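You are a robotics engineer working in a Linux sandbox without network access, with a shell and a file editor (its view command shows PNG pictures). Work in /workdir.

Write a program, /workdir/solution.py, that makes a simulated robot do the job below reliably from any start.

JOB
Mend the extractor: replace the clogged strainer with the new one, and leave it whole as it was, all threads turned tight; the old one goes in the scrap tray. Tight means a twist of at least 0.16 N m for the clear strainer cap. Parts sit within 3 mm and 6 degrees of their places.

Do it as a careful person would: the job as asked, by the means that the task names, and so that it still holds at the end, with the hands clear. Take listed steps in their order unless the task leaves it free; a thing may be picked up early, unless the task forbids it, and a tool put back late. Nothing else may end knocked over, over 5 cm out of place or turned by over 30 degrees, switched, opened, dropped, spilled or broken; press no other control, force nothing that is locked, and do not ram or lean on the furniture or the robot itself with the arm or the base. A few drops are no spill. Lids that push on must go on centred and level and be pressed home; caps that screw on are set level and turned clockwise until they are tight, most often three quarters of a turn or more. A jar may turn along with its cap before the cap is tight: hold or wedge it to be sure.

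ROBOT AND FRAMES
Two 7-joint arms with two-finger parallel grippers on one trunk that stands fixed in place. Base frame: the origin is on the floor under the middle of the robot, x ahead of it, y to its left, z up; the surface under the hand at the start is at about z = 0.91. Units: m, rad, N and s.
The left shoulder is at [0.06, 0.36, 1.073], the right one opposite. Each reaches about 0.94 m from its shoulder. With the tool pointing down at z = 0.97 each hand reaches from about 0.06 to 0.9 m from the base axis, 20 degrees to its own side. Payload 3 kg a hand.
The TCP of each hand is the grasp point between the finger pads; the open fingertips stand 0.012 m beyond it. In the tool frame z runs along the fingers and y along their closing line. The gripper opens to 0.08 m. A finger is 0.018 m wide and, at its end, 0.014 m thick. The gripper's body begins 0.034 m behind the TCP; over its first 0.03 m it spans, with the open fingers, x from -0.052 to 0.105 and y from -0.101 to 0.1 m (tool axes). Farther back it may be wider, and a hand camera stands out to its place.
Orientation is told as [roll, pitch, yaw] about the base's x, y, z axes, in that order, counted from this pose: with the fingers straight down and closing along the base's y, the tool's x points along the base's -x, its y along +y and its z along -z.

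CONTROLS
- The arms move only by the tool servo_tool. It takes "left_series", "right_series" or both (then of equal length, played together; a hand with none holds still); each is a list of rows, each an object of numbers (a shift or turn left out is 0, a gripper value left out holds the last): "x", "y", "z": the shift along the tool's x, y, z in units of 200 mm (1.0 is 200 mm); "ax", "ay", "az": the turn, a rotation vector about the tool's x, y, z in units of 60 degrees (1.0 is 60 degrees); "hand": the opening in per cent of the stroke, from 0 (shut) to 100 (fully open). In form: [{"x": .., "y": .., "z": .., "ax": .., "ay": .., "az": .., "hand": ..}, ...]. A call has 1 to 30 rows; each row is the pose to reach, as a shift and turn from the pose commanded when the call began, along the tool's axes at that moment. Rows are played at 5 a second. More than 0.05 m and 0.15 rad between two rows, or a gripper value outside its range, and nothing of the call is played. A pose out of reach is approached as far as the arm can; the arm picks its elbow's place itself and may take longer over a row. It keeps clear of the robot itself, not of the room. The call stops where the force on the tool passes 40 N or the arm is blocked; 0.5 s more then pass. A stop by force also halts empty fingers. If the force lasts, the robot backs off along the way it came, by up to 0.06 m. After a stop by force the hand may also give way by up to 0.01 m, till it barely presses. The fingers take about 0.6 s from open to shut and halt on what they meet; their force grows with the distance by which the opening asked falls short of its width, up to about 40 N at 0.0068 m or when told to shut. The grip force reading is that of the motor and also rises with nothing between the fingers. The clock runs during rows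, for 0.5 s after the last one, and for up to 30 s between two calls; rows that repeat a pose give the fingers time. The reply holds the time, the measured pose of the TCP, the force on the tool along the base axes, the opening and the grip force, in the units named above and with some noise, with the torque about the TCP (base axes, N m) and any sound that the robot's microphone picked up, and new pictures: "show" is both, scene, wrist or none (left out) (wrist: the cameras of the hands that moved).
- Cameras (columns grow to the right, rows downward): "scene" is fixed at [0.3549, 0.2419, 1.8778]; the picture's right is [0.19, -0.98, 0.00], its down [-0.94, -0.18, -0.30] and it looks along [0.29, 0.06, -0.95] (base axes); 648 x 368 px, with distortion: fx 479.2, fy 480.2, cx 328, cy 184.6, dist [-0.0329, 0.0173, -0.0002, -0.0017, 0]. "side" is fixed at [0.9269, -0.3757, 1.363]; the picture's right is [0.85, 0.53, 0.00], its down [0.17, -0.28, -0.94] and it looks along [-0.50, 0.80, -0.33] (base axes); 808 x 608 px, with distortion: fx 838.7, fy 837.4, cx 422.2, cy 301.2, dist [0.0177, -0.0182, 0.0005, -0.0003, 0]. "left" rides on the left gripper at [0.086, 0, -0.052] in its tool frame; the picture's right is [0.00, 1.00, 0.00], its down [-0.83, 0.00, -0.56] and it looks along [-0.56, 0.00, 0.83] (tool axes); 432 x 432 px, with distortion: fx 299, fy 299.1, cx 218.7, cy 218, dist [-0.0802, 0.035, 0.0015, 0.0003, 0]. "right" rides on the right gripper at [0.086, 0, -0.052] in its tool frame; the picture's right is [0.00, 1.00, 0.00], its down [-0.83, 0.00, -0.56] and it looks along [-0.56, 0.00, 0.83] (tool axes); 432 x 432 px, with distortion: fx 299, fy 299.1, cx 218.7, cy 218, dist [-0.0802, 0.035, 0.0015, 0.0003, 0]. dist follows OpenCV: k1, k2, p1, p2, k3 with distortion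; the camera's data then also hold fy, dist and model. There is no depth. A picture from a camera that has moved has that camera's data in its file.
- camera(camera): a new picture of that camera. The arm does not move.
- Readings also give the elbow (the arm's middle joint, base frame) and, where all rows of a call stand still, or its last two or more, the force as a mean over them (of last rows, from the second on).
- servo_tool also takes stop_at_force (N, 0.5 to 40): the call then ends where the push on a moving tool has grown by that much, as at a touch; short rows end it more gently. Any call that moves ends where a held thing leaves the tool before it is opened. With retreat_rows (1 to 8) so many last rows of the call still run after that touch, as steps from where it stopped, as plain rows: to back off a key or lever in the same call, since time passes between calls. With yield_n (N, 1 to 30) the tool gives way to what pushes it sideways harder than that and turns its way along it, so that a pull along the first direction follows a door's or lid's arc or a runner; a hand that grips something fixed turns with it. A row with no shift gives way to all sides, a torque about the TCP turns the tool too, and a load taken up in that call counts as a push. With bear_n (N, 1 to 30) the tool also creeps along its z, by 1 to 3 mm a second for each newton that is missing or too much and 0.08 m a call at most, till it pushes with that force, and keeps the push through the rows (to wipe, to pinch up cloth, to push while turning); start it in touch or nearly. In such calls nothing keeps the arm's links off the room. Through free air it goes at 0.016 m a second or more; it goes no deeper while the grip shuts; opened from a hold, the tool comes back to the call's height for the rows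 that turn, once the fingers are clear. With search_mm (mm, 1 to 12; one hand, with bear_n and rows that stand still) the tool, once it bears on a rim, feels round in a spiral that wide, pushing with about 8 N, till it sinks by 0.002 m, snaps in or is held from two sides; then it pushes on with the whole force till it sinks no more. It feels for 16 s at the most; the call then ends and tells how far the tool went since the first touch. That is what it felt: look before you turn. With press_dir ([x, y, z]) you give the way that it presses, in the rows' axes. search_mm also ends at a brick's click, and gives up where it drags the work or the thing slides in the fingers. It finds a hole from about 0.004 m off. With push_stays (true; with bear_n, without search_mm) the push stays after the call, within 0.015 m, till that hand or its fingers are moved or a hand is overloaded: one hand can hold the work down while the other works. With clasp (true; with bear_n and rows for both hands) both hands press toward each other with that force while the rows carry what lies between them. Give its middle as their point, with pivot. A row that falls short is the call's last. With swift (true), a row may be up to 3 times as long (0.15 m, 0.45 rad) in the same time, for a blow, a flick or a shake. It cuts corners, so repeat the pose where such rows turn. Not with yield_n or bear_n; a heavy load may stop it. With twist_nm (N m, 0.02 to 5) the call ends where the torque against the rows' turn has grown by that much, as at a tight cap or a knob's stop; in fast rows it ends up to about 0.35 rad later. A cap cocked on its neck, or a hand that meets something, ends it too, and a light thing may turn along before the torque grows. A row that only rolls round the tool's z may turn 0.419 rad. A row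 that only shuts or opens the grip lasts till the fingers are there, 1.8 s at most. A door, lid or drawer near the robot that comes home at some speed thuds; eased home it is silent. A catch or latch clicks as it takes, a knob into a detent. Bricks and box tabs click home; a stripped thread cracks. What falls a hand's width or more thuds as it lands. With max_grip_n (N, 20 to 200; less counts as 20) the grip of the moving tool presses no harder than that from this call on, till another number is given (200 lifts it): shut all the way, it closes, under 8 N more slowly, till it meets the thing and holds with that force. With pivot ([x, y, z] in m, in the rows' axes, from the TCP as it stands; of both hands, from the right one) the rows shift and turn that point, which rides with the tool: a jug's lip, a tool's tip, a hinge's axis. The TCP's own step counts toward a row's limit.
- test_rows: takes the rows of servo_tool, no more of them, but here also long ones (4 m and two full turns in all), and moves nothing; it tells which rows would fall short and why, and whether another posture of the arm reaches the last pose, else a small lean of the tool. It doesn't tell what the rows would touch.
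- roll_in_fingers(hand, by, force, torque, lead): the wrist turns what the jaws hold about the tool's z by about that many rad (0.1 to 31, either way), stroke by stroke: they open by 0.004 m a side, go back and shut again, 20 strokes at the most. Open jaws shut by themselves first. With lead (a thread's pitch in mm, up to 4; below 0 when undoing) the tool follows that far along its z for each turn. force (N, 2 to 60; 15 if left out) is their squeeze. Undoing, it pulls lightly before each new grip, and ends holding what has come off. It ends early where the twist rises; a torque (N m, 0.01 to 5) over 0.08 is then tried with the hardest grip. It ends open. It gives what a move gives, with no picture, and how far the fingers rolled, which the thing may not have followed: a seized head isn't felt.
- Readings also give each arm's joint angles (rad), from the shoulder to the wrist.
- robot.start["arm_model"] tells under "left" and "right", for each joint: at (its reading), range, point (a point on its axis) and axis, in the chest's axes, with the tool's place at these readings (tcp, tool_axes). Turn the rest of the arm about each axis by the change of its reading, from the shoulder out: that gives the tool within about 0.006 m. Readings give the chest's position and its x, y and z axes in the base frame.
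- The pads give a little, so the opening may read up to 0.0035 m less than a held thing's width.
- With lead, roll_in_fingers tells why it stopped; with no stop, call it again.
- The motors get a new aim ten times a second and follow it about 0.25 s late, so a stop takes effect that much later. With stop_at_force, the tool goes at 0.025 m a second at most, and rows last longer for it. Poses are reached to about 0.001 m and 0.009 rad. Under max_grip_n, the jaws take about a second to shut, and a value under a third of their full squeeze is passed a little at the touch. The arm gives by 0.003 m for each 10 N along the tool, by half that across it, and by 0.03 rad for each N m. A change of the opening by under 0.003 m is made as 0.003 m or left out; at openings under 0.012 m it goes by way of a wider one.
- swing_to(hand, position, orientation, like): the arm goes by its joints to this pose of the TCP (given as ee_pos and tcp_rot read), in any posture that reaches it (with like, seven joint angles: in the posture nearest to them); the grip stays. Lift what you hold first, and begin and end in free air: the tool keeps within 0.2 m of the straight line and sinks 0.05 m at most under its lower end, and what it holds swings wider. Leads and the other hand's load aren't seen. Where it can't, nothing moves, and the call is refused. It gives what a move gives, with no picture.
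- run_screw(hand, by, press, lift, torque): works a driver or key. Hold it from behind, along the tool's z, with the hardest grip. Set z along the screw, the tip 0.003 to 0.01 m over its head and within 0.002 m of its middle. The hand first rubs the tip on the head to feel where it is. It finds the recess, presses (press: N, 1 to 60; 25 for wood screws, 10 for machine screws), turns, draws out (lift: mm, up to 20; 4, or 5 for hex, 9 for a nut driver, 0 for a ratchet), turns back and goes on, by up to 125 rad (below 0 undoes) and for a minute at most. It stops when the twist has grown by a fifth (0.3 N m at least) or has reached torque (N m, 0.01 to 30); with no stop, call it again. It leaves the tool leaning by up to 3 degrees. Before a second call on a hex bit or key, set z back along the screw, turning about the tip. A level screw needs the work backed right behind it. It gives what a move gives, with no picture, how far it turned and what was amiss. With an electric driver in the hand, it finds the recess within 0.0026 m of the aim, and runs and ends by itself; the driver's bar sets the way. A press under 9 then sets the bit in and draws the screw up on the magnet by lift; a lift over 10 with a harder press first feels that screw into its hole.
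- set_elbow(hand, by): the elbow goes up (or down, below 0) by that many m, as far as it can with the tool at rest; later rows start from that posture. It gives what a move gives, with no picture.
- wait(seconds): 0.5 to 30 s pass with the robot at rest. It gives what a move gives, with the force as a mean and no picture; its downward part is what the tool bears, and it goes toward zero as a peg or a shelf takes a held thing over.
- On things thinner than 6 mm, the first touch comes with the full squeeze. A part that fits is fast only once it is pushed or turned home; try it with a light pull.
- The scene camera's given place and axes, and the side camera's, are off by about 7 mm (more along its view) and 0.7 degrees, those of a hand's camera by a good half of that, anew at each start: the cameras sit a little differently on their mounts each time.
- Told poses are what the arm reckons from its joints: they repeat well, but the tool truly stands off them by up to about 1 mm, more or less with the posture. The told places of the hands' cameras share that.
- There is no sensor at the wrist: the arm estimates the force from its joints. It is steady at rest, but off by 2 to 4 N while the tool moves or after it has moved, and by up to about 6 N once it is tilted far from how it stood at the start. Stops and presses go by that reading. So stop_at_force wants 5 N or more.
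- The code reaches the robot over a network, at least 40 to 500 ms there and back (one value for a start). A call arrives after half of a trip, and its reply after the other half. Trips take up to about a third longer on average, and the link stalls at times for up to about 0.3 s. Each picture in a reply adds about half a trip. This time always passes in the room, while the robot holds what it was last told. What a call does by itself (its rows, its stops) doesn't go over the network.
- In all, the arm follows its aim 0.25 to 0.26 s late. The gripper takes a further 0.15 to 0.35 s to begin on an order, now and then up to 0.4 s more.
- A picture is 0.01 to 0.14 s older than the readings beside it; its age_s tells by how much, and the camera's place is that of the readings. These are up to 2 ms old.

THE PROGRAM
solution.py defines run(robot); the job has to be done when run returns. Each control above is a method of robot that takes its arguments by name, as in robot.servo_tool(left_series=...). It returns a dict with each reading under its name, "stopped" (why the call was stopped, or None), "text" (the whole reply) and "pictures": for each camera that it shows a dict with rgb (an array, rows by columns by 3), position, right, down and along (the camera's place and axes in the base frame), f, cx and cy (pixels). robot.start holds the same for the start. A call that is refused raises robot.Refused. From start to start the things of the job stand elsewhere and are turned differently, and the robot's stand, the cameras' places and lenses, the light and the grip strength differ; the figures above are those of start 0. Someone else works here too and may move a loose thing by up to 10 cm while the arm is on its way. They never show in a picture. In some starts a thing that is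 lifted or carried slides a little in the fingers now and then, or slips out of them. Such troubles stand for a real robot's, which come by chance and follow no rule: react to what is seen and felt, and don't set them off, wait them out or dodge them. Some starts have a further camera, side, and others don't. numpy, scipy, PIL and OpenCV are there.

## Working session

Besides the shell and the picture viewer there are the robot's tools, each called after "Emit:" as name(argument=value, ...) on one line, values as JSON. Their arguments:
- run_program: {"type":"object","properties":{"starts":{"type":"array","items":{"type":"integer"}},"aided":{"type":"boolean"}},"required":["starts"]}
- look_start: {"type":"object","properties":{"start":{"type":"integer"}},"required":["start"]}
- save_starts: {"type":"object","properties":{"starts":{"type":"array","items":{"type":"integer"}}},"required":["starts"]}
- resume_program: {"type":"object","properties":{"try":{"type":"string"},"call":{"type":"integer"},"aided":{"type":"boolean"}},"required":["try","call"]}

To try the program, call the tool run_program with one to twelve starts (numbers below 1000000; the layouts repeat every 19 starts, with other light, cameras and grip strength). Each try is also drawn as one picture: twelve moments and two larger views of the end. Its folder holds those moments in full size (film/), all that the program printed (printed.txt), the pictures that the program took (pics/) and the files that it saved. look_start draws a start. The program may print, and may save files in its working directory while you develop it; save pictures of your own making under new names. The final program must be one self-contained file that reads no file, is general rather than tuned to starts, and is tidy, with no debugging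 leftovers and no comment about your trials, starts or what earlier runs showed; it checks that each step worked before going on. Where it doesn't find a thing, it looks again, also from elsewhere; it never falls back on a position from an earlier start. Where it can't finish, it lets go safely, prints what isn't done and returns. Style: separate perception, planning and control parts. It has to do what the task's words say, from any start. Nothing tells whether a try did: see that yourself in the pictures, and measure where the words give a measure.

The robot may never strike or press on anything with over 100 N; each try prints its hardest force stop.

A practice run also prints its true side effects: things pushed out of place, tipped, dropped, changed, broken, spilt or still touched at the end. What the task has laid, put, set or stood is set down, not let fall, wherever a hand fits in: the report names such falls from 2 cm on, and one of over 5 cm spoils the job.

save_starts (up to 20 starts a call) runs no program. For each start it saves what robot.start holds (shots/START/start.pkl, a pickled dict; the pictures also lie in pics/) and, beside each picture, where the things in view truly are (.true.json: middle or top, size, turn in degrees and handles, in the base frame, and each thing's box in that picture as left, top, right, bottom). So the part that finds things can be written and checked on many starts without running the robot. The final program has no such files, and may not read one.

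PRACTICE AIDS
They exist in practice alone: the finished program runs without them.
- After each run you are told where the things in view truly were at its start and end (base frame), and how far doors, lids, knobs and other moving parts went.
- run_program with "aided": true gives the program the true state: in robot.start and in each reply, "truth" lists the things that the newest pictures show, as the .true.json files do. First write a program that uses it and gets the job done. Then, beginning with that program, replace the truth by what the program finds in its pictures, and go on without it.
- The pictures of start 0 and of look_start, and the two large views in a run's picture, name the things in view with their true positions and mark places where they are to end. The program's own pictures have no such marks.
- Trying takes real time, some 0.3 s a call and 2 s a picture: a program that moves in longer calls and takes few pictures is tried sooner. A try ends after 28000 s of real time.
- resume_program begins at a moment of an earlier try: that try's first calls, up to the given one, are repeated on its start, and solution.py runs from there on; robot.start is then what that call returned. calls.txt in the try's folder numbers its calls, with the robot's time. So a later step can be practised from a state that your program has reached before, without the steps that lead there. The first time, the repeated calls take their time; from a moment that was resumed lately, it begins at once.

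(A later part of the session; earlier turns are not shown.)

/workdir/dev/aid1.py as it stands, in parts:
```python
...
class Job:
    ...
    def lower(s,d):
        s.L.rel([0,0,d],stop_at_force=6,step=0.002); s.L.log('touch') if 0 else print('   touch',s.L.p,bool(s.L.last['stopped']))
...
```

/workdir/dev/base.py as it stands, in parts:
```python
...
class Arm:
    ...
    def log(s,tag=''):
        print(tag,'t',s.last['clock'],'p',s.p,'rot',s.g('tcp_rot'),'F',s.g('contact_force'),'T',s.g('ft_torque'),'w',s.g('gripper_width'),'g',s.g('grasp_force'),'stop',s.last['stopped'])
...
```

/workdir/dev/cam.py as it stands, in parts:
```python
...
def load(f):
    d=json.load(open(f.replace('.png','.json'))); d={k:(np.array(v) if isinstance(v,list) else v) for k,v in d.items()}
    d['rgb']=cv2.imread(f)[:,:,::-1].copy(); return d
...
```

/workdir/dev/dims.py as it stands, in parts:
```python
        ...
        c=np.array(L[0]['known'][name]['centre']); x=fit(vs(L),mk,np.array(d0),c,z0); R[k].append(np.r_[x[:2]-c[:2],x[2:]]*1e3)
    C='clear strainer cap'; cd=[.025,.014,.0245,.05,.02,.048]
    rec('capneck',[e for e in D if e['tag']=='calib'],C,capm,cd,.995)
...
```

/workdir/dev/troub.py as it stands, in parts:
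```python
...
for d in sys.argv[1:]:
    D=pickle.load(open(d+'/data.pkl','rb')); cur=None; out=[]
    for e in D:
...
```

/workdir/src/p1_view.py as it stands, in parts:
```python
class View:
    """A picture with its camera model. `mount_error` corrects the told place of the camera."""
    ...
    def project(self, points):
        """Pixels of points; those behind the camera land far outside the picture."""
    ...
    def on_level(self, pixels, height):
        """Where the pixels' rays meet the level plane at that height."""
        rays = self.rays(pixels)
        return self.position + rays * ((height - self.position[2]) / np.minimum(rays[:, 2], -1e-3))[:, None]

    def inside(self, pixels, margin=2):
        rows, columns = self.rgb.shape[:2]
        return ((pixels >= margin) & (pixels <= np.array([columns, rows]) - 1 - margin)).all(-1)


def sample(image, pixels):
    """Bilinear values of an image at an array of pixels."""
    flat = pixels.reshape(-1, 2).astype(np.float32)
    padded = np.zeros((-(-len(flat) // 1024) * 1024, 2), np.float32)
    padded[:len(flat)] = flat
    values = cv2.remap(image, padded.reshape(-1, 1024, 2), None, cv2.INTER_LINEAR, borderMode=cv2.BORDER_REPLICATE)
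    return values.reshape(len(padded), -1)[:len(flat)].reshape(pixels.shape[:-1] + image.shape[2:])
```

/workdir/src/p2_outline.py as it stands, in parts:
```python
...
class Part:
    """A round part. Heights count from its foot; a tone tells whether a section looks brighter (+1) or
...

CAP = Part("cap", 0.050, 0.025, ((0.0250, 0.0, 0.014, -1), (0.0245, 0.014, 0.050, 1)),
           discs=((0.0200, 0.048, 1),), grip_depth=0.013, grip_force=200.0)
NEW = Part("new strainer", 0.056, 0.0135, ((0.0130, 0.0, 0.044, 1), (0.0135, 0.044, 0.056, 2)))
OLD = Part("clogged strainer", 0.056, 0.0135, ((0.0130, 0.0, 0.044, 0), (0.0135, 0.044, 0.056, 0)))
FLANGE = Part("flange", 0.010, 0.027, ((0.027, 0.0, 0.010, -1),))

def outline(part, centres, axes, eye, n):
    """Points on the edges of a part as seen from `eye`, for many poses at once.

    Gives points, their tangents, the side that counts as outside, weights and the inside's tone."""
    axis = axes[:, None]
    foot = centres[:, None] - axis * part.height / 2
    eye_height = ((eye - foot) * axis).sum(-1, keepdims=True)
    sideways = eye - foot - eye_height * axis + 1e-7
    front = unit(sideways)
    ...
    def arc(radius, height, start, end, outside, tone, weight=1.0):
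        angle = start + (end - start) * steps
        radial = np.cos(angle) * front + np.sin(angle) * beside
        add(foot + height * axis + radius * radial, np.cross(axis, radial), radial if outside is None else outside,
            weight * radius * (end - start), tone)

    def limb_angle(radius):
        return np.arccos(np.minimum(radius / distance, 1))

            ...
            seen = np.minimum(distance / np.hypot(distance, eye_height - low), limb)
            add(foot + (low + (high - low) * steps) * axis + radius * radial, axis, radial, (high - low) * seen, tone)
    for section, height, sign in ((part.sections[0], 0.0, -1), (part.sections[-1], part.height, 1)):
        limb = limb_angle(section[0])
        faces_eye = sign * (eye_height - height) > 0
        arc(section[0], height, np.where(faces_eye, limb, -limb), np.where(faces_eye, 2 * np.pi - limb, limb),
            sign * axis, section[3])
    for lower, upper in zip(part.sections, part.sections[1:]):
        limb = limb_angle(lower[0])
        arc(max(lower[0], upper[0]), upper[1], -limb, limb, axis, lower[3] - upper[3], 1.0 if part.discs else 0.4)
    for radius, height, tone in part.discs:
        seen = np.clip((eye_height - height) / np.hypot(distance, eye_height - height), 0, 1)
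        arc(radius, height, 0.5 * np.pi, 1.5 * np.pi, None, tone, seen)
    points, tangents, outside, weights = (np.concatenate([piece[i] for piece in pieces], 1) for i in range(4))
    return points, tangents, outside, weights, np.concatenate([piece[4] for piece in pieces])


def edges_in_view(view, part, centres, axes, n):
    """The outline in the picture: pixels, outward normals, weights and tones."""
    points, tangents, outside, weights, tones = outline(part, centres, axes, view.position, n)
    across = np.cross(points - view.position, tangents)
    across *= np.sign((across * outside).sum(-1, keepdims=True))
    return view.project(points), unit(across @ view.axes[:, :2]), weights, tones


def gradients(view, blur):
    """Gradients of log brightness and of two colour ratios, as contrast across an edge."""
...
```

```bash
cd /workdir; python3 - <<'E'
s=open('src/p2_outline.py').read()
a=s.index('CAP = Part'); b=s.index('def outline(')
s=s[:a]+'''CAP = Part("cap", 0.050, 0.025, ((0.0253, 0.0, 0.0148, -1), (0.0250, 0.0148, 0.050, 1)),
           discs=((0.0202, 0.0485, 1),), grip_depth=0.013, grip_force=200.0)
NEW = Part("new strainer", 0.056, 0.0135, ((0.0133, 0.0, 0.045, 1), (0.0136, 0.045, 0.056, 2)))
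OLD = Part("clogged strainer", 0.056, 0.0135, ((0.0136, 0.0, 0.045, 0), (0.0136, 0.045, 0.056, 0)))
FLANGE = Part("flange", 0.010, 0.027, ((0.0269, 0.0, 0.010, -1),))
CLOSED = Part("flange with cap", 0.060, 0.027, ((0.0269, 0.0, 0.0100, -1), (0.0253, 0.0100, 0.0248, -1),
                                                (0.0250, 0.0248, 0.060, 1)), discs=((0.0202, 0.0585, 1),))


'''+s[b:]
s=s.replace('''        limb = limb_angle(lower[0])
        arc(max(lower[0], upper[0]), upper[1], -limb, limb, axis, lower[3] - upper[3], 1.0 if part.discs else 0.4)
''','''        if lower[3] != upper[3] or lower[3] == 0:
            limb = limb_angle(lower[0])
            arc(lower[0], upper[1], -limb, limb, axis, lower[3] - upper[3], 1.0 if part.discs else 0.4)
''')
open('src/p2_outline.py','w').write(s)
E
cat > src/p0_head.py <<'E'
"""Replaces the extractor's clogged strainer with the new one and screws the clear cap back on."""
from dataclasses import dataclass, field

import cv2
import numpy as np
from scipy import ndimage
from scipy.optimize import least_squares
from scipy.spatial.transform import Rotation

# ---------------------------------------------------------------------------------------------------------
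# Sizes (m) and geometry
# ---------------------------------------------------------------------------------------------------------

COUNTER_HEIGHT = 0.91
DECK = 0.075                 # over the counter: the extractor's top, on which the strainer stands
CAP_SEAT = 0.085             # the rim of the tight cap
NECK_TOP = 0.101
TANK_TOP = 0.108
TRAY_FLOOR = 0.004
TRAY_RIM = 0.025
TRAY_HALF = np.array([0.055, 0.045])
BODY_MIDDLE, BODY_HALF = 0.043, np.array([0.085, 0.060])      # from the neck's axis toward the tank
TANK_MIDDLE, TANK_HALF = 0.083, np.array([0.037, 0.051])
THREAD_LEAD = 0.004 / (2 * np.pi)
UP = np.array([0.0, 0.0, 1.0])


def unit(vectors):
    return vectors / np.maximum(np.linalg.norm(vectors, axis=-1, keepdims=True), 1e-12)


def lattice(*ranges):
    return np.stack(np.meshgrid(*ranges, indexing="ij"), -1).reshape(-1, len(ranges))


def span(half, step):
    count = int(round(half / step))
    return np.arange(-count, count + 1) * step


def heading(angle):
    return np.stack([np.cos(angle), np.sin(angle), np.zeros_like(angle)], -1)


def angle_between(a, b):
    return float(np.arccos(np.clip(a @ b, -1, 1)))


def perpendiculars(axis):
    first = unit(np.cross(axis, UP if abs(axis[2]) < 0.9 else np.array([1.0, 0.0, 0.0])))
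    return first, np.cross(axis, first)


@dataclass
class Footprint:
    """Where a flat-bottomed thing stands on the counter, and how it is turned."""
    xy: np.ndarray
    yaw: float

    def to_base(self, local):
        c, s = np.cos(self.yaw), np.sin(self.yaw)
        return self.xy + np.asarray(local) @ np.array([[c, s], [-s, c]])

    def to_local(self, xy):
        c, s = np.cos(self.yaw), np.sin(self.yaw)
        return (xy - self.xy) @ np.array([[c, -s], [s, c]])


@dataclass
class Placement:
    """A round part's middle and the direction from its foot to its top."""
    centre: np.ndarray
    axis: np.ndarray

    @property
    def tilt(self):
        return angle_between(self.axis, UP)
E
cat > src/p3_scene.py <<'E'
def channels(view):
    return cv2.split(cv2.GaussianBlur(view.rgb.astype(np.float32), (0, 0), 1.0))


def teal_mask(view):
    red, green, blue = channels(view)
    return ((green + blue > 2.9 * red + 10) & (blue > 0.85 * green) & (blue < 1.55 * green)).astype(np.float32)


def red_mask(view):
    red, green, blue = channels(view)
    return ((red > 1.75 * green + 5) & (red > 1.75 * blue + 5)).astype(np.float32)


def rectangle_border(half, step):
    along, across = span(half[0], step), span(half[1], step)
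    return np.vstack([lattice(along, [-half[1], half[1]]), lattice([-half[0], half[0]], across)])


def at_height(xy, height):
    return np.concatenate([xy, np.broadcast_to(np.asarray(height)[..., None], xy.shape[:-1] + (1,))], -1)


def extractor_pattern():
    """Groups of points that are teal (+) or not (-); of a point at several heights one must be not."""
    deck = lattice(np.arange(-0.036, 0.041, 0.0126), span(0.054, 0.012))
    deck = deck[np.linalg.norm(deck, axis=1) > 0.031]
    flange = 0.021 * heading(np.arange(0, 6.2, 0.4))[:, :2]
    lid = lattice(span(0.028, 0.028), span(0.042, 0.021)) + [TANK_MIDDLE, 0]
    around = rectangle_border(BODY_HALF + 0.006, 0.015) + [BODY_MIDDLE, 0]
    return (1.0, deck, [DECK]), (-0.35, flange, [DECK + 0.008]), (-0.3, lid, [TANK_TOP]), (-0.6, around, [0.005, DECK])


def tray_pattern():
    rim = np.vstack([rectangle_border(TRAY_HALF - 0.005, 0.012), lattice(span(0.03, 0.03), span(0.025, 0.025))])
    return (1.0, rim, [TRAY_RIM]), (-1.0, rectangle_border(TRAY_HALF + 0.004, 0.012), [0.0, TRAY_RIM])


def match_pattern(view, mask, pattern, poses, counter):
    """Scores rows of x, y, yaw by how well the pattern's points agree with the mask."""
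    score = np.zeros(len(poses))
    c, s = np.cos(poses[:, 2:]), np.sin(poses[:, 2:])
    for weight, points, heights in pattern:
        xy = np.stack([poses[:, :1] + c * points[:, 0] - s * points[:, 1],
                       poses[:, 1:2] + s * points[:, 0] + c * points[:, 1]], -1)
        values = []
        for height in heights:
            pixels = view.project(at_height(xy, counter + height))
            values.append(np.where(view.inside(pixels, 0), sample(mask, pixels), 0.5))
        score += weight * np.min(values, 0).mean(1)
    return score


def find_footprint(view, mask, pattern, counter, height, turn):
    """The best match of a pattern near the mask's biggest patches: (score, Footprint or None)."""
    count, labels, stats, middles = cv2.connectedComponentsWithStats(
        cv2.morphologyEx(mask.astype(np.uint8), cv2.MORPH_CLOSE, np.ones((7, 7))))
    mask = cv2.GaussianBlur(mask, (0, 0), 1.5)
    best = (0.0, None)
    for label in 1 + np.argsort(-stats[1:, cv2.CC_STAT_AREA])[:3]:
        middle = view.on_level(middles[label], counter + height)[0]
        area = stats[label, cv2.CC_STAT_AREA] * (np.linalg.norm(middle - view.position) / view.focal[0]) ** 2
        if not 0.0015 < area < 0.06 or middle[0] < 0.1 or np.linalg.norm(middle[:2]) > 1.3:
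            continue
        poses = lattice(span(0.08, 0.01), span(0.08, 0.01), np.arange(0, turn, 0.2)) + [*middle[:2], 0]
        for step in (0.004, 0.0015, None):
            scores = match_pattern(view, mask, pattern, poses, counter)
            pose = poses[scores.argmax()]
            if step:
                poses = pose + lattice(span(3 * step, step), span(3 * step, step), span(54 * step, 18 * step))
        if scores.max() > best[0]:
            best = (scores.max(), Footprint(pose[:2], pose[2]))
    return best


def find_extractor(views, counter):
    """The extractor's footprint, with its origin on the neck's axis and its x toward the tank, or None."""
    score, found = max((find_footprint(view, teal_mask(view), extractor_pattern(), counter, 0.055, 2 * np.pi)
                        for view in views), key=lambda match: match[0])
    return found if score > MIN_EXTRACTOR_SCORE else None


def find_tray(views, counter):
    score, found = max((find_footprint(view, red_mask(view), tray_pattern(), counter, 0.015, np.pi)
                        for view in views), key=lambda match: match[0])
    return found if score > MIN_TRAY_SCORE else None


def counter_mask(view):
    """The biggest smooth grey patch in the picture, and its colour."""
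    gx, gy = gradients(view, 2.0)
    red, green, blue = (np.log(channel + 5) for channel in channels(view))
    colour = np.dstack([(red + green + blue) / 3, red - green, green - blue])
    grey = (np.abs(colour[..., 1] - 0.05) < 0.2) & (np.abs(colour[..., 2] - 0.04) < 0.2)
    smooth = (grey & ((gx * gx + gy * gy).sum(-1) < 0.085 ** 2)).astype(np.uint8)
    count, labels, stats, _ = cv2.connectedComponentsWithStats(cv2.erode(smooth, np.ones((5, 5))), connectivity=4)
    if count < 2:
        return smooth > 0, np.zeros(3)
    patch = labels == 1 + stats[1:, cv2.CC_STAT_AREA].argmax()
    return cv2.dilate(patch.astype(np.uint8), np.ones((5, 5))) > 0, np.median(colour[patch], axis=0)


def bare_counter(views, around, counter):
    """Points of the counter that the overviews show bare, and the bare radius round each."""
    step = 0.004
    offsets = span(0.45, step)
    points = at_height(lattice(offsets, offsets) + around, counter)
    bare = np.zeros(len(points), bool)
    for view in views:
        pixels = view.project(points)
        bare |= view.inside(pixels) & (sample(counter_mask(view)[0].astype(np.float32), pixels) > 0.5)
    specks, count = ndimage.label(~bare.reshape(len(offsets), -1))
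    bare = (np.bincount(specks.ravel()) < 8)[specks] | (specks == 0)
    room = ndimage.distance_transform_edt(bare).ravel() * step
    return points[room > 0, :2], room[room > 0]
E
cat > dev/common.py <<'E'
import pickle,glob,sys,time
MIN_EXTRACTOR_SCORE=MIN_TRAY_SCORE=0
for f in sorted(glob.glob('/workdir/src/p[0-5]*.py')): exec(compile(open(f).read(),f,'exec'))
np.set_printoptions(precision=2,suppress=True,linewidth=200)
key=lambda s:int(s.split('start')[1])
RUNS=sorted(glob.glob('/workdir/runs/009_start*')+glob.glob('/workdir/runs/010_start*')+['/workdir/runs/008_start1'],key=key)
DROPS=sorted(glob.glob('/workdir/runs/011_start*'),key=key)
def data(r): return pickle.load(open(r+'/data.pkl','rb'))
NAMES={'clear strainer cap':CAP,'strainer':NEW,'clogged strainer':OLD}
def draw(v,part,c,a,im=None,S=3,col=(0,255,0)):
    if im is None: im=cv2.resize(v.rgb,None,fx=S,fy=S,interpolation=cv2.INTER_CUBIC)
    px,nm,w,t=edges_in_view(v,part,c[None],a[None],20)
    for p,ww in zip(px[0],w[0]):
        if ww>0: cv2.circle(im,tuple(np.round((p+.5)*S-.5).astype(int).tolist()),1,col,-1)
    return im
E
cd dev; cat > t_scene.py <<'E'
from common import *
cal=pickle.load(open('cal1.pkl','rb'))
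def ex(v,c):
    s,f=find_footprint(v,teal_mask(v),extractor_pattern(),.91,.055,2*np.pi)
    return '%.2f'%s+('' if f is None else '/%2.0f/%3.0f'%(1e3*np.linalg.norm(f.xy-c[:2]),np.degrees(f.yaw)-90))
def tr(v,t):
    s,f=find_footprint(v,red_mask(v),tray_pattern(),.91,.015,np.pi)
    return '%.2f'%s+('' if f is None else '/%2.0f/%3.0f'%(1e3*np.linalg.norm(f.xy-t['top'][:2]),(np.degrees(f.yaw)-t['yaw']+90)%180-90))
ims=[]
for r in RUNS:
    D=data(r); c=np.array(D[0]['known']['clear strainer cap']['centre']); t=D[0]['known']['scrap']; t0=time.time()
    O=[View(e['pic']) for e in D[1:3]]; car=[e for e in D if e['tag']=='carried']
    print(r[-5:],'ex',ex(View(D[0]['pic']),c),ex(O[0],c),ex(O[1],c),ex(View(car[-1]['pic'],cal[r]),c),'| tray',tr(View(D[0]['pic']),t),tr(O[0],t),tr(O[1],t),tr(View(car[min(1,len(car)-1)]['pic'],cal[r]),t),'%.1fs'%(time.time()-t0),counter_mask(O[0])[1])
    P,room=bare_counter(O,c[:2],.91); im=np.zeros((226,226,3),np.uint8); ij=np.round((c[:2]+.45-P)/.004).astype(int).clip(0,225)
    im[ij[:,0],ij[:,1]]=np.where(room[:,None]>.06,[0,200,0],[90,90,90]); ims.append(im[40:190,50:])
ims.append(ims[0]*0)
cv2.imwrite('../v/a.png',np.vstack([np.hstack(ims[k:k+6]) for k in range(0,24,6)]))
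E
python3 t_scene.py
```

```text
tart1 ex 0.63/ 9/  2 0.65/ 5/-12 0.58/ 7/267 0.67/ 4/ -2 | tray 0.88/11/ -1 0.93/ 3/ -1 0.96/ 1/  0 1.00/ 2/  0 2.8s [4.46 0.09 0.1 ]
tart2 ex 0.52/10/  0 0.72/ 5/ -4 0.67/ 3/168 0.90/ 5/ -3 | tray 0.88/13/  0 0.93/ 3/  0 0.96/ 4/ -1 1.00/ 1/  1 1.3s [ 4.65 -0.01  0.01]
tart3 ex 0.63/13/ -2 0.68/ 8/ -4 0.70/ 9/ -3 0.83/ 6/  0 | tray 0.84/14/ -1 0.95/ 8/ -1 0.95/ 8/ -1 1.00/ 1/ -1 2.7s [4.52 0.06 0.07]
tart4 ex 0.60/12/  2 0.67/13/-11 0.62/17/-91 0.70/ 2/  2 | tray 0.79/10/ -0 0.95/ 9/ -0 0.96/ 7/ -0 0.99/ 1/ -0 2.4s [4.41 0.08 0.09]
tart5 ex 0.71/ 8/  2 0.66/ 6/-11 0.64/11/-90 0.77/ 2/  0 | tray 0.82/ 2/ -0 0.94/ 7/ -0 0.96/ 5/ -0 1.00/ 1/ -0 1.5s [4.55 0.08 0.07]
tart6 ex 0.72/14/  0 0.66/12/ -2 0.57/14/186 0.66/ 5/  0 | tray 0.83/12/  3 0.95/ 3/  1 0.97/ 4/  1 1.00/ 1/  1 1.9s [4.59 0.08 0.08]
tart7 ex 0.62/ 7/  0 0.67/ 5/ -1 0.65/ 5/176 0.87/ 3/  1 | tray 0.88/ 7/  0 0.93/ 4/  0 0.97/ 4/  0 1.00/ 1/  0 2.9s [4.41 0.03 0.09]
tart8 ex 0.72/11/  5 0.72/13/-87 0.67/14/-90 0.63/ 2/  2 | tray 0.89/10/ -0 0.87/ 1/ -0 0.87/ 0/ -0 1.00/ 3/ -0 2.1s [4.67 0.1  0.1 ]
tart9 ex 0.67/ 8/  0 0.75/13/-86 0.69/ 7/179 0.89/ 4/ -2 | tray 0.85/ 8/  1 0.94/ 7/ -0 0.96/ 7/ -0 1.00/ 1/ -0 1.5s [4.53 0.   0.01]
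art10 ex 0.68/ 8/  2 0.68/ 5/ -2 0.61/ 8/171 0.79/ 5/ -1 | tray 0.81/ 5/  0 0.94/ 3/ -1 0.97/ 3/  0 1.00/ 1/  0 2.3s [4.76 0.07 0.08]
art11 ex 0.87/ 7/  0 0.67/ 4/-12 0.64/ 6/-83 0.80/ 4/  1 | tray 0.88/ 3/ -2 0.95/ 2/ -0 0.97/ 2/ -0 1.00/ 3/  1 2.4s [4.66 0.05 0.1 ]
art12 ex 0.68/13/ -3 0.72/ 4/-87 0.66/ 4/177 0.84/ 3/  2 | tray 0.86/ 8/ -1 0.94/ 3/ -1 0.98/ 2/ -1 1.00/ 1/  1 1.8s [4.84 0.07 0.06]
art13 ex 0.60/ 6/ -1 0.68/13/  0 0.64/12/-89 0.77/ 5/ -4 | tray 0.87/ 4/  0 0.92/ 6/ -1 0.92/ 6/ -1 0.37/ 3/  0 1.3s [4.95 0.05 0.06]
art14 ex 0.45/10/ -1 0.72/10/-87 0.66/10/-82 0.71/ 6/ -1 | tray 0.88/13/  0 0.94/ 4/  0 0.96/ 4/  0 1.00/ 2/  0 2.3s [4.63 0.07 0.09]
art15 ex 0.64/ 4/269 0.71/ 5/-86 0.62/ 8/172 0.86/ 4/  1 | tray 0.90/10/  0 0.95/ 3/  0 0.97/ 2/  0 1.00/ 0/  0 1.9s [4.59 0.04 0.05]
art16 ex 0.65/11/  0 0.67/ 8/ -8 0.66/ 6/-81 0.70/ 5/ -2 | tray 0.88/12/  1 0.95/ 3/  0 0.97/ 2/  0 1.00/ 0/  0 1.9s [4.63 0.06 0.1 ]
art17 ex 0.67/ 4/  0 0.72/10/-84 0.68/12/-79 0.85/ 3/  3 | tray 0.88/ 7/ -0 0.94/ 3/  1 0.95/ 4/  1 1.00/ 1/  1 1.7s [4.65 0.05 0.06]
art18 ex 0.65/ 8/  2 0.68/ 3/ -1 0.67/ 8/-81 0.70/ 6/ -2 | tray 0.86/ 6/  0 0.94/ 0/  0 0.96/ 1/ -1 0.99/ 1/  0 1.8s [4.73 0.09 0.1 ]
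art19 ex 0.80/ 8/ -1 0.70/ 6/-86 0.62/ 6/166 0.80/ 7/  0 | tray 0.86/ 6/ -2 0.92/ 4/ -0 0.94/ 3/ -0 1.00/ 1/ -0 1.8s [4.61 0.07 0.08]
rt121 ex 0.74/24/  2 0.68/ 3/ -1 0.61/ 2/176 0.75/ 2/  3 | tray 0.87/20/  0 0.93/ 3/  0 0.97/ 4/  0 1.00/ 1/  0 1.8s [4.51 0.07 0.11]
t1002 ex 0.62/ 4/ -1 0.65/ 8/-12 0.64/13/-90 0.63/ 7/ -2 | tray 0.86/ 5/  0 0.95/ 6/  0 0.96/ 3/  0 1.00/ 2/  0 1.4s [4.66 0.09 0.08]
t2503 ex 0.69/ 8/  0 0.69/ 8/-87 0.64/ 9/-81 0.61/ 4/ -1 | tray 0.88/ 7/  0 0.95/ 5/  0 0.97/ 5/  0 1.00/ 1/  0 1.8s [4.72 0.09 0.09]
40004 ex 0.63/13/  2 0.69/ 7/ -4 0.61/ 9/168 0.72/ 5/ -1 | tray 0.87/13/  1 0.94/ 7/ -0 0.96/ 5/ -0 1.00/ 1/  1 3.0s [4.62 0.06 0.1 ]
```

View /workdir/v/a.png

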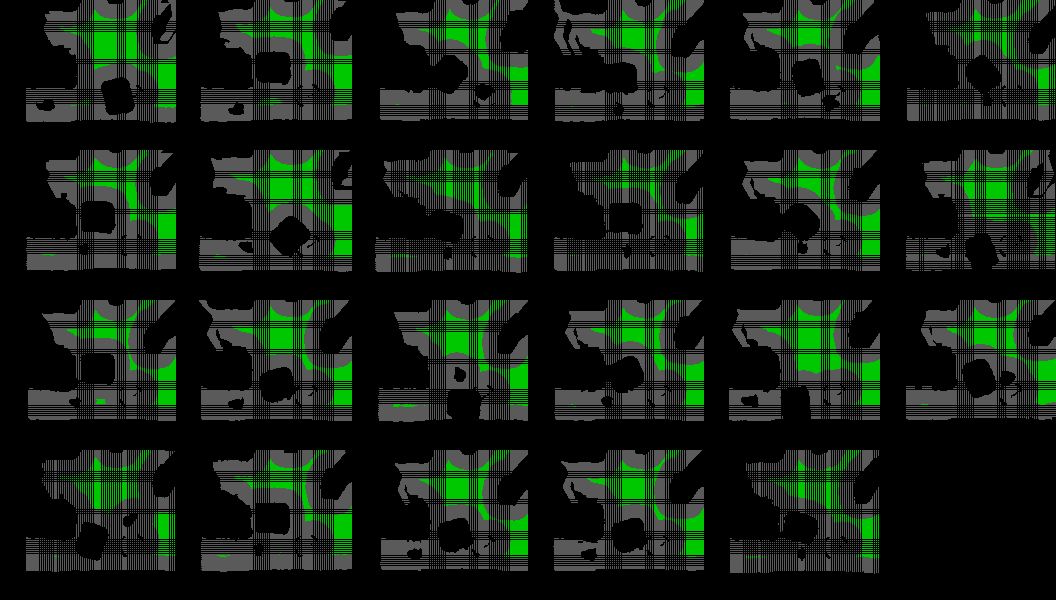

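```bash
cd /workdir && ls -la . src dev && cat src/p0_head.py src/p1_view.py
```

```text
.:
total 68
drwxr-xr-x  9 agent agent  4096 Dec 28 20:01 .
drwxr-xr-x 22 root  root   4096 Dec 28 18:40 ..
drwxr-xr-x  2 agent agent  4096 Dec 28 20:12 dev
-rw-r--r--  1 agent agent   516 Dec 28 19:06 mont.py
-rw-r--r--  1 agent agent  1041 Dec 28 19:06 mont2.py
-rw-r--r--  1 agent agent   635 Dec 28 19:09 mt.py
drwxr-xr-x  2 agent agent  4096 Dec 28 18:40 pics
drwxr-xr-x 39 agent agent  4096 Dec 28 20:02 runs
drwxr-xr-x 22 agent agent  4096 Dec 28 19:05 shots
-rw-r--r--  1 agent agent 12234 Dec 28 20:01 solution.py
drwxr-xr-x  2 agent agent  4096 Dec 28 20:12 src
drwxr-xr-x  3 agent agent  4096 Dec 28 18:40 start0
-rw-r--r--  1 agent agent   648 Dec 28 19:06 summ.py
drwxr-xr-x  2 agent agent  4096 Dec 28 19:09 v

dev:
total 76
drwxr-xr-x 2 agent agent 4096 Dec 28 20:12 .
drwxr-xr-x 9 agent agent 4096 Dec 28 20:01 ..
-rw-r--r-- 1 agent agent 7478 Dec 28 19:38 aid1.py
-rw-r--r-- 1 agent agent 2315 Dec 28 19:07 base.py
-rw-r--r-- 1 agent agent 2559 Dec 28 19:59 cal1.pkl
-rw-r--r-- 1 agent agent 2638 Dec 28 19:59 cal1.py
-rw-r--r-- 1 agent agent  797 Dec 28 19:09 cam.py
-rw-r--r-- 1 agent agent  899 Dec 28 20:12 common.py
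-rw-r--r-- 1 agent agent  785 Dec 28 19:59 crops.py
-rw-r--r-- 1 agent agent 1834 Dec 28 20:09 dims.py
-rw-r--r-- 1 agent agent 2441 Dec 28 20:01 drop1.py
-rw-r--r-- 1 agent agent  918 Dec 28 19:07 e1.py
-rw-r--r-- 1 agent agent  386 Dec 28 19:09 e2.py
-rw-r--r-- 1 agent agent 1310 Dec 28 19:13 e3.py
-rw-r--r-- 1 agent agent 1030 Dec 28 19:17 e4.py
-rw-r--r-- 1 agent agent  856 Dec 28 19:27 e5.py
-rw-r--r-- 1 agent agent 1286 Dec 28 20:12 t_scene.py
-rw-r--r-- 1 agent agent  801 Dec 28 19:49 troub.py

src:
total 32
drwxr-xr-x 2 agent agent 4096 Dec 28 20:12 .
drwxr-xr-x 9 agent agent 4096 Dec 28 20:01 ..
-rw-r--r-- 1 agent agent 2364 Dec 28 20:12 p0_head.py
-rw-r--r-- 1 agent agent 2814 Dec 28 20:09 p1_view.py
-rw-r--r-- 1 agent agent 8153 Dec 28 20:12 p2_outline.py
-rw-r--r-- 1 agent agent 5677 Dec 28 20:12 p3_scene.py
"""Replaces the extractor's clogged strainer with the new one and screws the clear cap back on."""
from dataclasses import dataclass, field

import cv2
import numpy as np
from scipy import ndimage
from scipy.optimize import least_squares
from scipy.spatial.transform import Rotation

# ---------------------------------------------------------------------------------------------------------
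# Sizes (m) and geometry
# ---------------------------------------------------------------------------------------------------------

COUNTER_HEIGHT = 0.91
DECK = 0.075                 # over the counter: the extractor's top, on which the strainer stands
CAP_SEAT = 0.085             # the rim of the tight cap
NECK_TOP = 0.101
TANK_TOP = 0.108
TRAY_FLOOR = 0.004
TRAY_RIM = 0.025
TRAY_HALF = np.array([0.055, 0.045])
BODY_MIDDLE, BODY_HALF = 0.043, np.array([0.085, 0.060])      # from the neck's axis toward the tank
TANK_MIDDLE, TANK_HALF = 0.083, np.array([0.037, 0.051])
THREAD_LEAD = 0.004 / (2 * np.pi)
UP = np.array([0.0, 0.0, 1.0])


def unit(vectors):
    return vectors / np.maximum(np.linalg.norm(vectors, axis=-1, keepdims=True), 1e-12)


def lattice(*ranges):
    return np.stack(np.meshgrid(*ranges, indexing="ij"), -1).reshape(-1, len(ranges))


def span(half, step):
    count = int(round(half / step))
    return np.arange(-count, count + 1) * step


def heading(angle):
    return np.stack([np.cos(angle), np.sin(angle), np.zeros_like(angle)], -1)


def angle_between(a, b):
    return float(np.arccos(np.clip(a @ b, -1, 1)))


def perpendiculars(axis):
    first = unit(np.cross(axis, UP if abs(axis[2]) < 0.9 else np.array([1.0, 0.0, 0.0])))
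    return first, np.cross(axis, first)


@dataclass
class Footprint:
    """Where a flat-bottomed thing stands on the counter, and how it is turned."""
    xy: np.ndarray
    yaw: float

    def to_base(self, local):
        c, s = np.cos(self.yaw), np.sin(self.yaw)
        return self.xy + np.asarray(local) @ np.array([[c, s], [-s, c]])

    def to_local(self, xy):
        c, s = np.cos(self.yaw), np.sin(self.yaw)
        return (xy - self.xy) @ np.array([[c, -s], [s, c]])


@dataclass
class Placement:
    """A round part's middle and the direction from its foot to its top."""
    centre: np.ndarray
    axis: np.ndarray

    @property
    def tilt(self):
        return angle_between(self.axis, UP)
class View:
    """A picture with its camera model. `mount_error` corrects the told place of the camera."""

    def __init__(self, picture, mount_error=None):
        self.rgb = np.ascontiguousarray(picture["rgb"])
        self.cache = {}
        self.focal = np.array([picture["f"], picture.get("fy", picture["f"])])
        self.middle = np.array([picture["cx"], picture["cy"]])
        self.dist = np.array(picture.get("dist", np.zeros(5)), float)
        axes = np.array([picture["right"], picture["down"], picture["along"]]).T
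        self.told_axes = Rotation.from_matrix(axes).as_matrix()
        self.told_position = np.array(picture["position"], float)
        self.correct(np.zeros(6) if mount_error is None else mount_error)

    def correct(self, mount_error):
        self.position = self.told_position + self.told_axes @ mount_error[:3]
        self.axes = self.told_axes @ Rotation.from_rotvec(mount_error[3:]).as_matrix()

    def project(self, points):
        """Pixels of points; those behind the camera land far outside the picture."""
        local = (points - self.position) @ self.axes
        depth = np.maximum(local[..., 2], 1e-3)
        x, y = np.clip(local[..., 0] / depth, -2, 2), np.clip(local[..., 1] / depth, -2, 2)
        x = np.where(local[..., 2] > 1e-3, x, 2)
        k1, k2, p1, p2, k3 = self.dist
        r2 = x * x + y * y
        radial = 1 + r2 * (k1 + r2 * (k2 + r2 * k3))
        u = x * radial + 2 * p1 * x * y + p2 * (r2 + 2 * x * x)
        v = y * radial + p1 * (r2 + 2 * y * y) + 2 * p2 * x * y
        return np.stack([u, v], -1) * self.focal + self.middle

    def rays(self, pixels):
        matrix = np.array([[self.focal[0], 0, self.middle[0]], [0, self.focal[1], self.middle[1]], [0, 0, 1]])
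        flat = cv2.undistortPoints(np.array(pixels, float).reshape(-1, 1, 2), matrix, self.dist)[:, 0]
        return unit(np.c_[flat, np.ones(len(flat))] @ self.axes.T)

    def on_level(self, pixels, height):
        """Where the pixels' rays meet the level plane at that height."""
        rays = self.rays(pixels)
        return self.position + rays * ((height - self.position[2]) / np.minimum(rays[:, 2], -1e-3))[:, None]

    def inside(self, pixels, margin=2):
        rows, columns = self.rgb.shape[:2]
        return ((pixels >= margin) & (pixels <= np.array([columns, rows]) - 1 - margin)).all(-1)


def sample(image, pixels):
    """Bilinear values of an image at an array of pixels."""
    flat = pixels.reshape(-1, 2).astype(np.float32)
    padded = np.zeros((-(-len(flat) // 1024) * 1024, 2), np.float32)
    padded[:len(flat)] = flat
    values = cv2.remap(image, padded.reshape(-1, 1024, 2), None, cv2.INTER_LINEAR, borderMode=cv2.BORDER_REPLICATE)
    return values.reshape(len(padded), -1)[:len(flat)].reshape(pixels.shape[:-1] + image.shape[2:])
```

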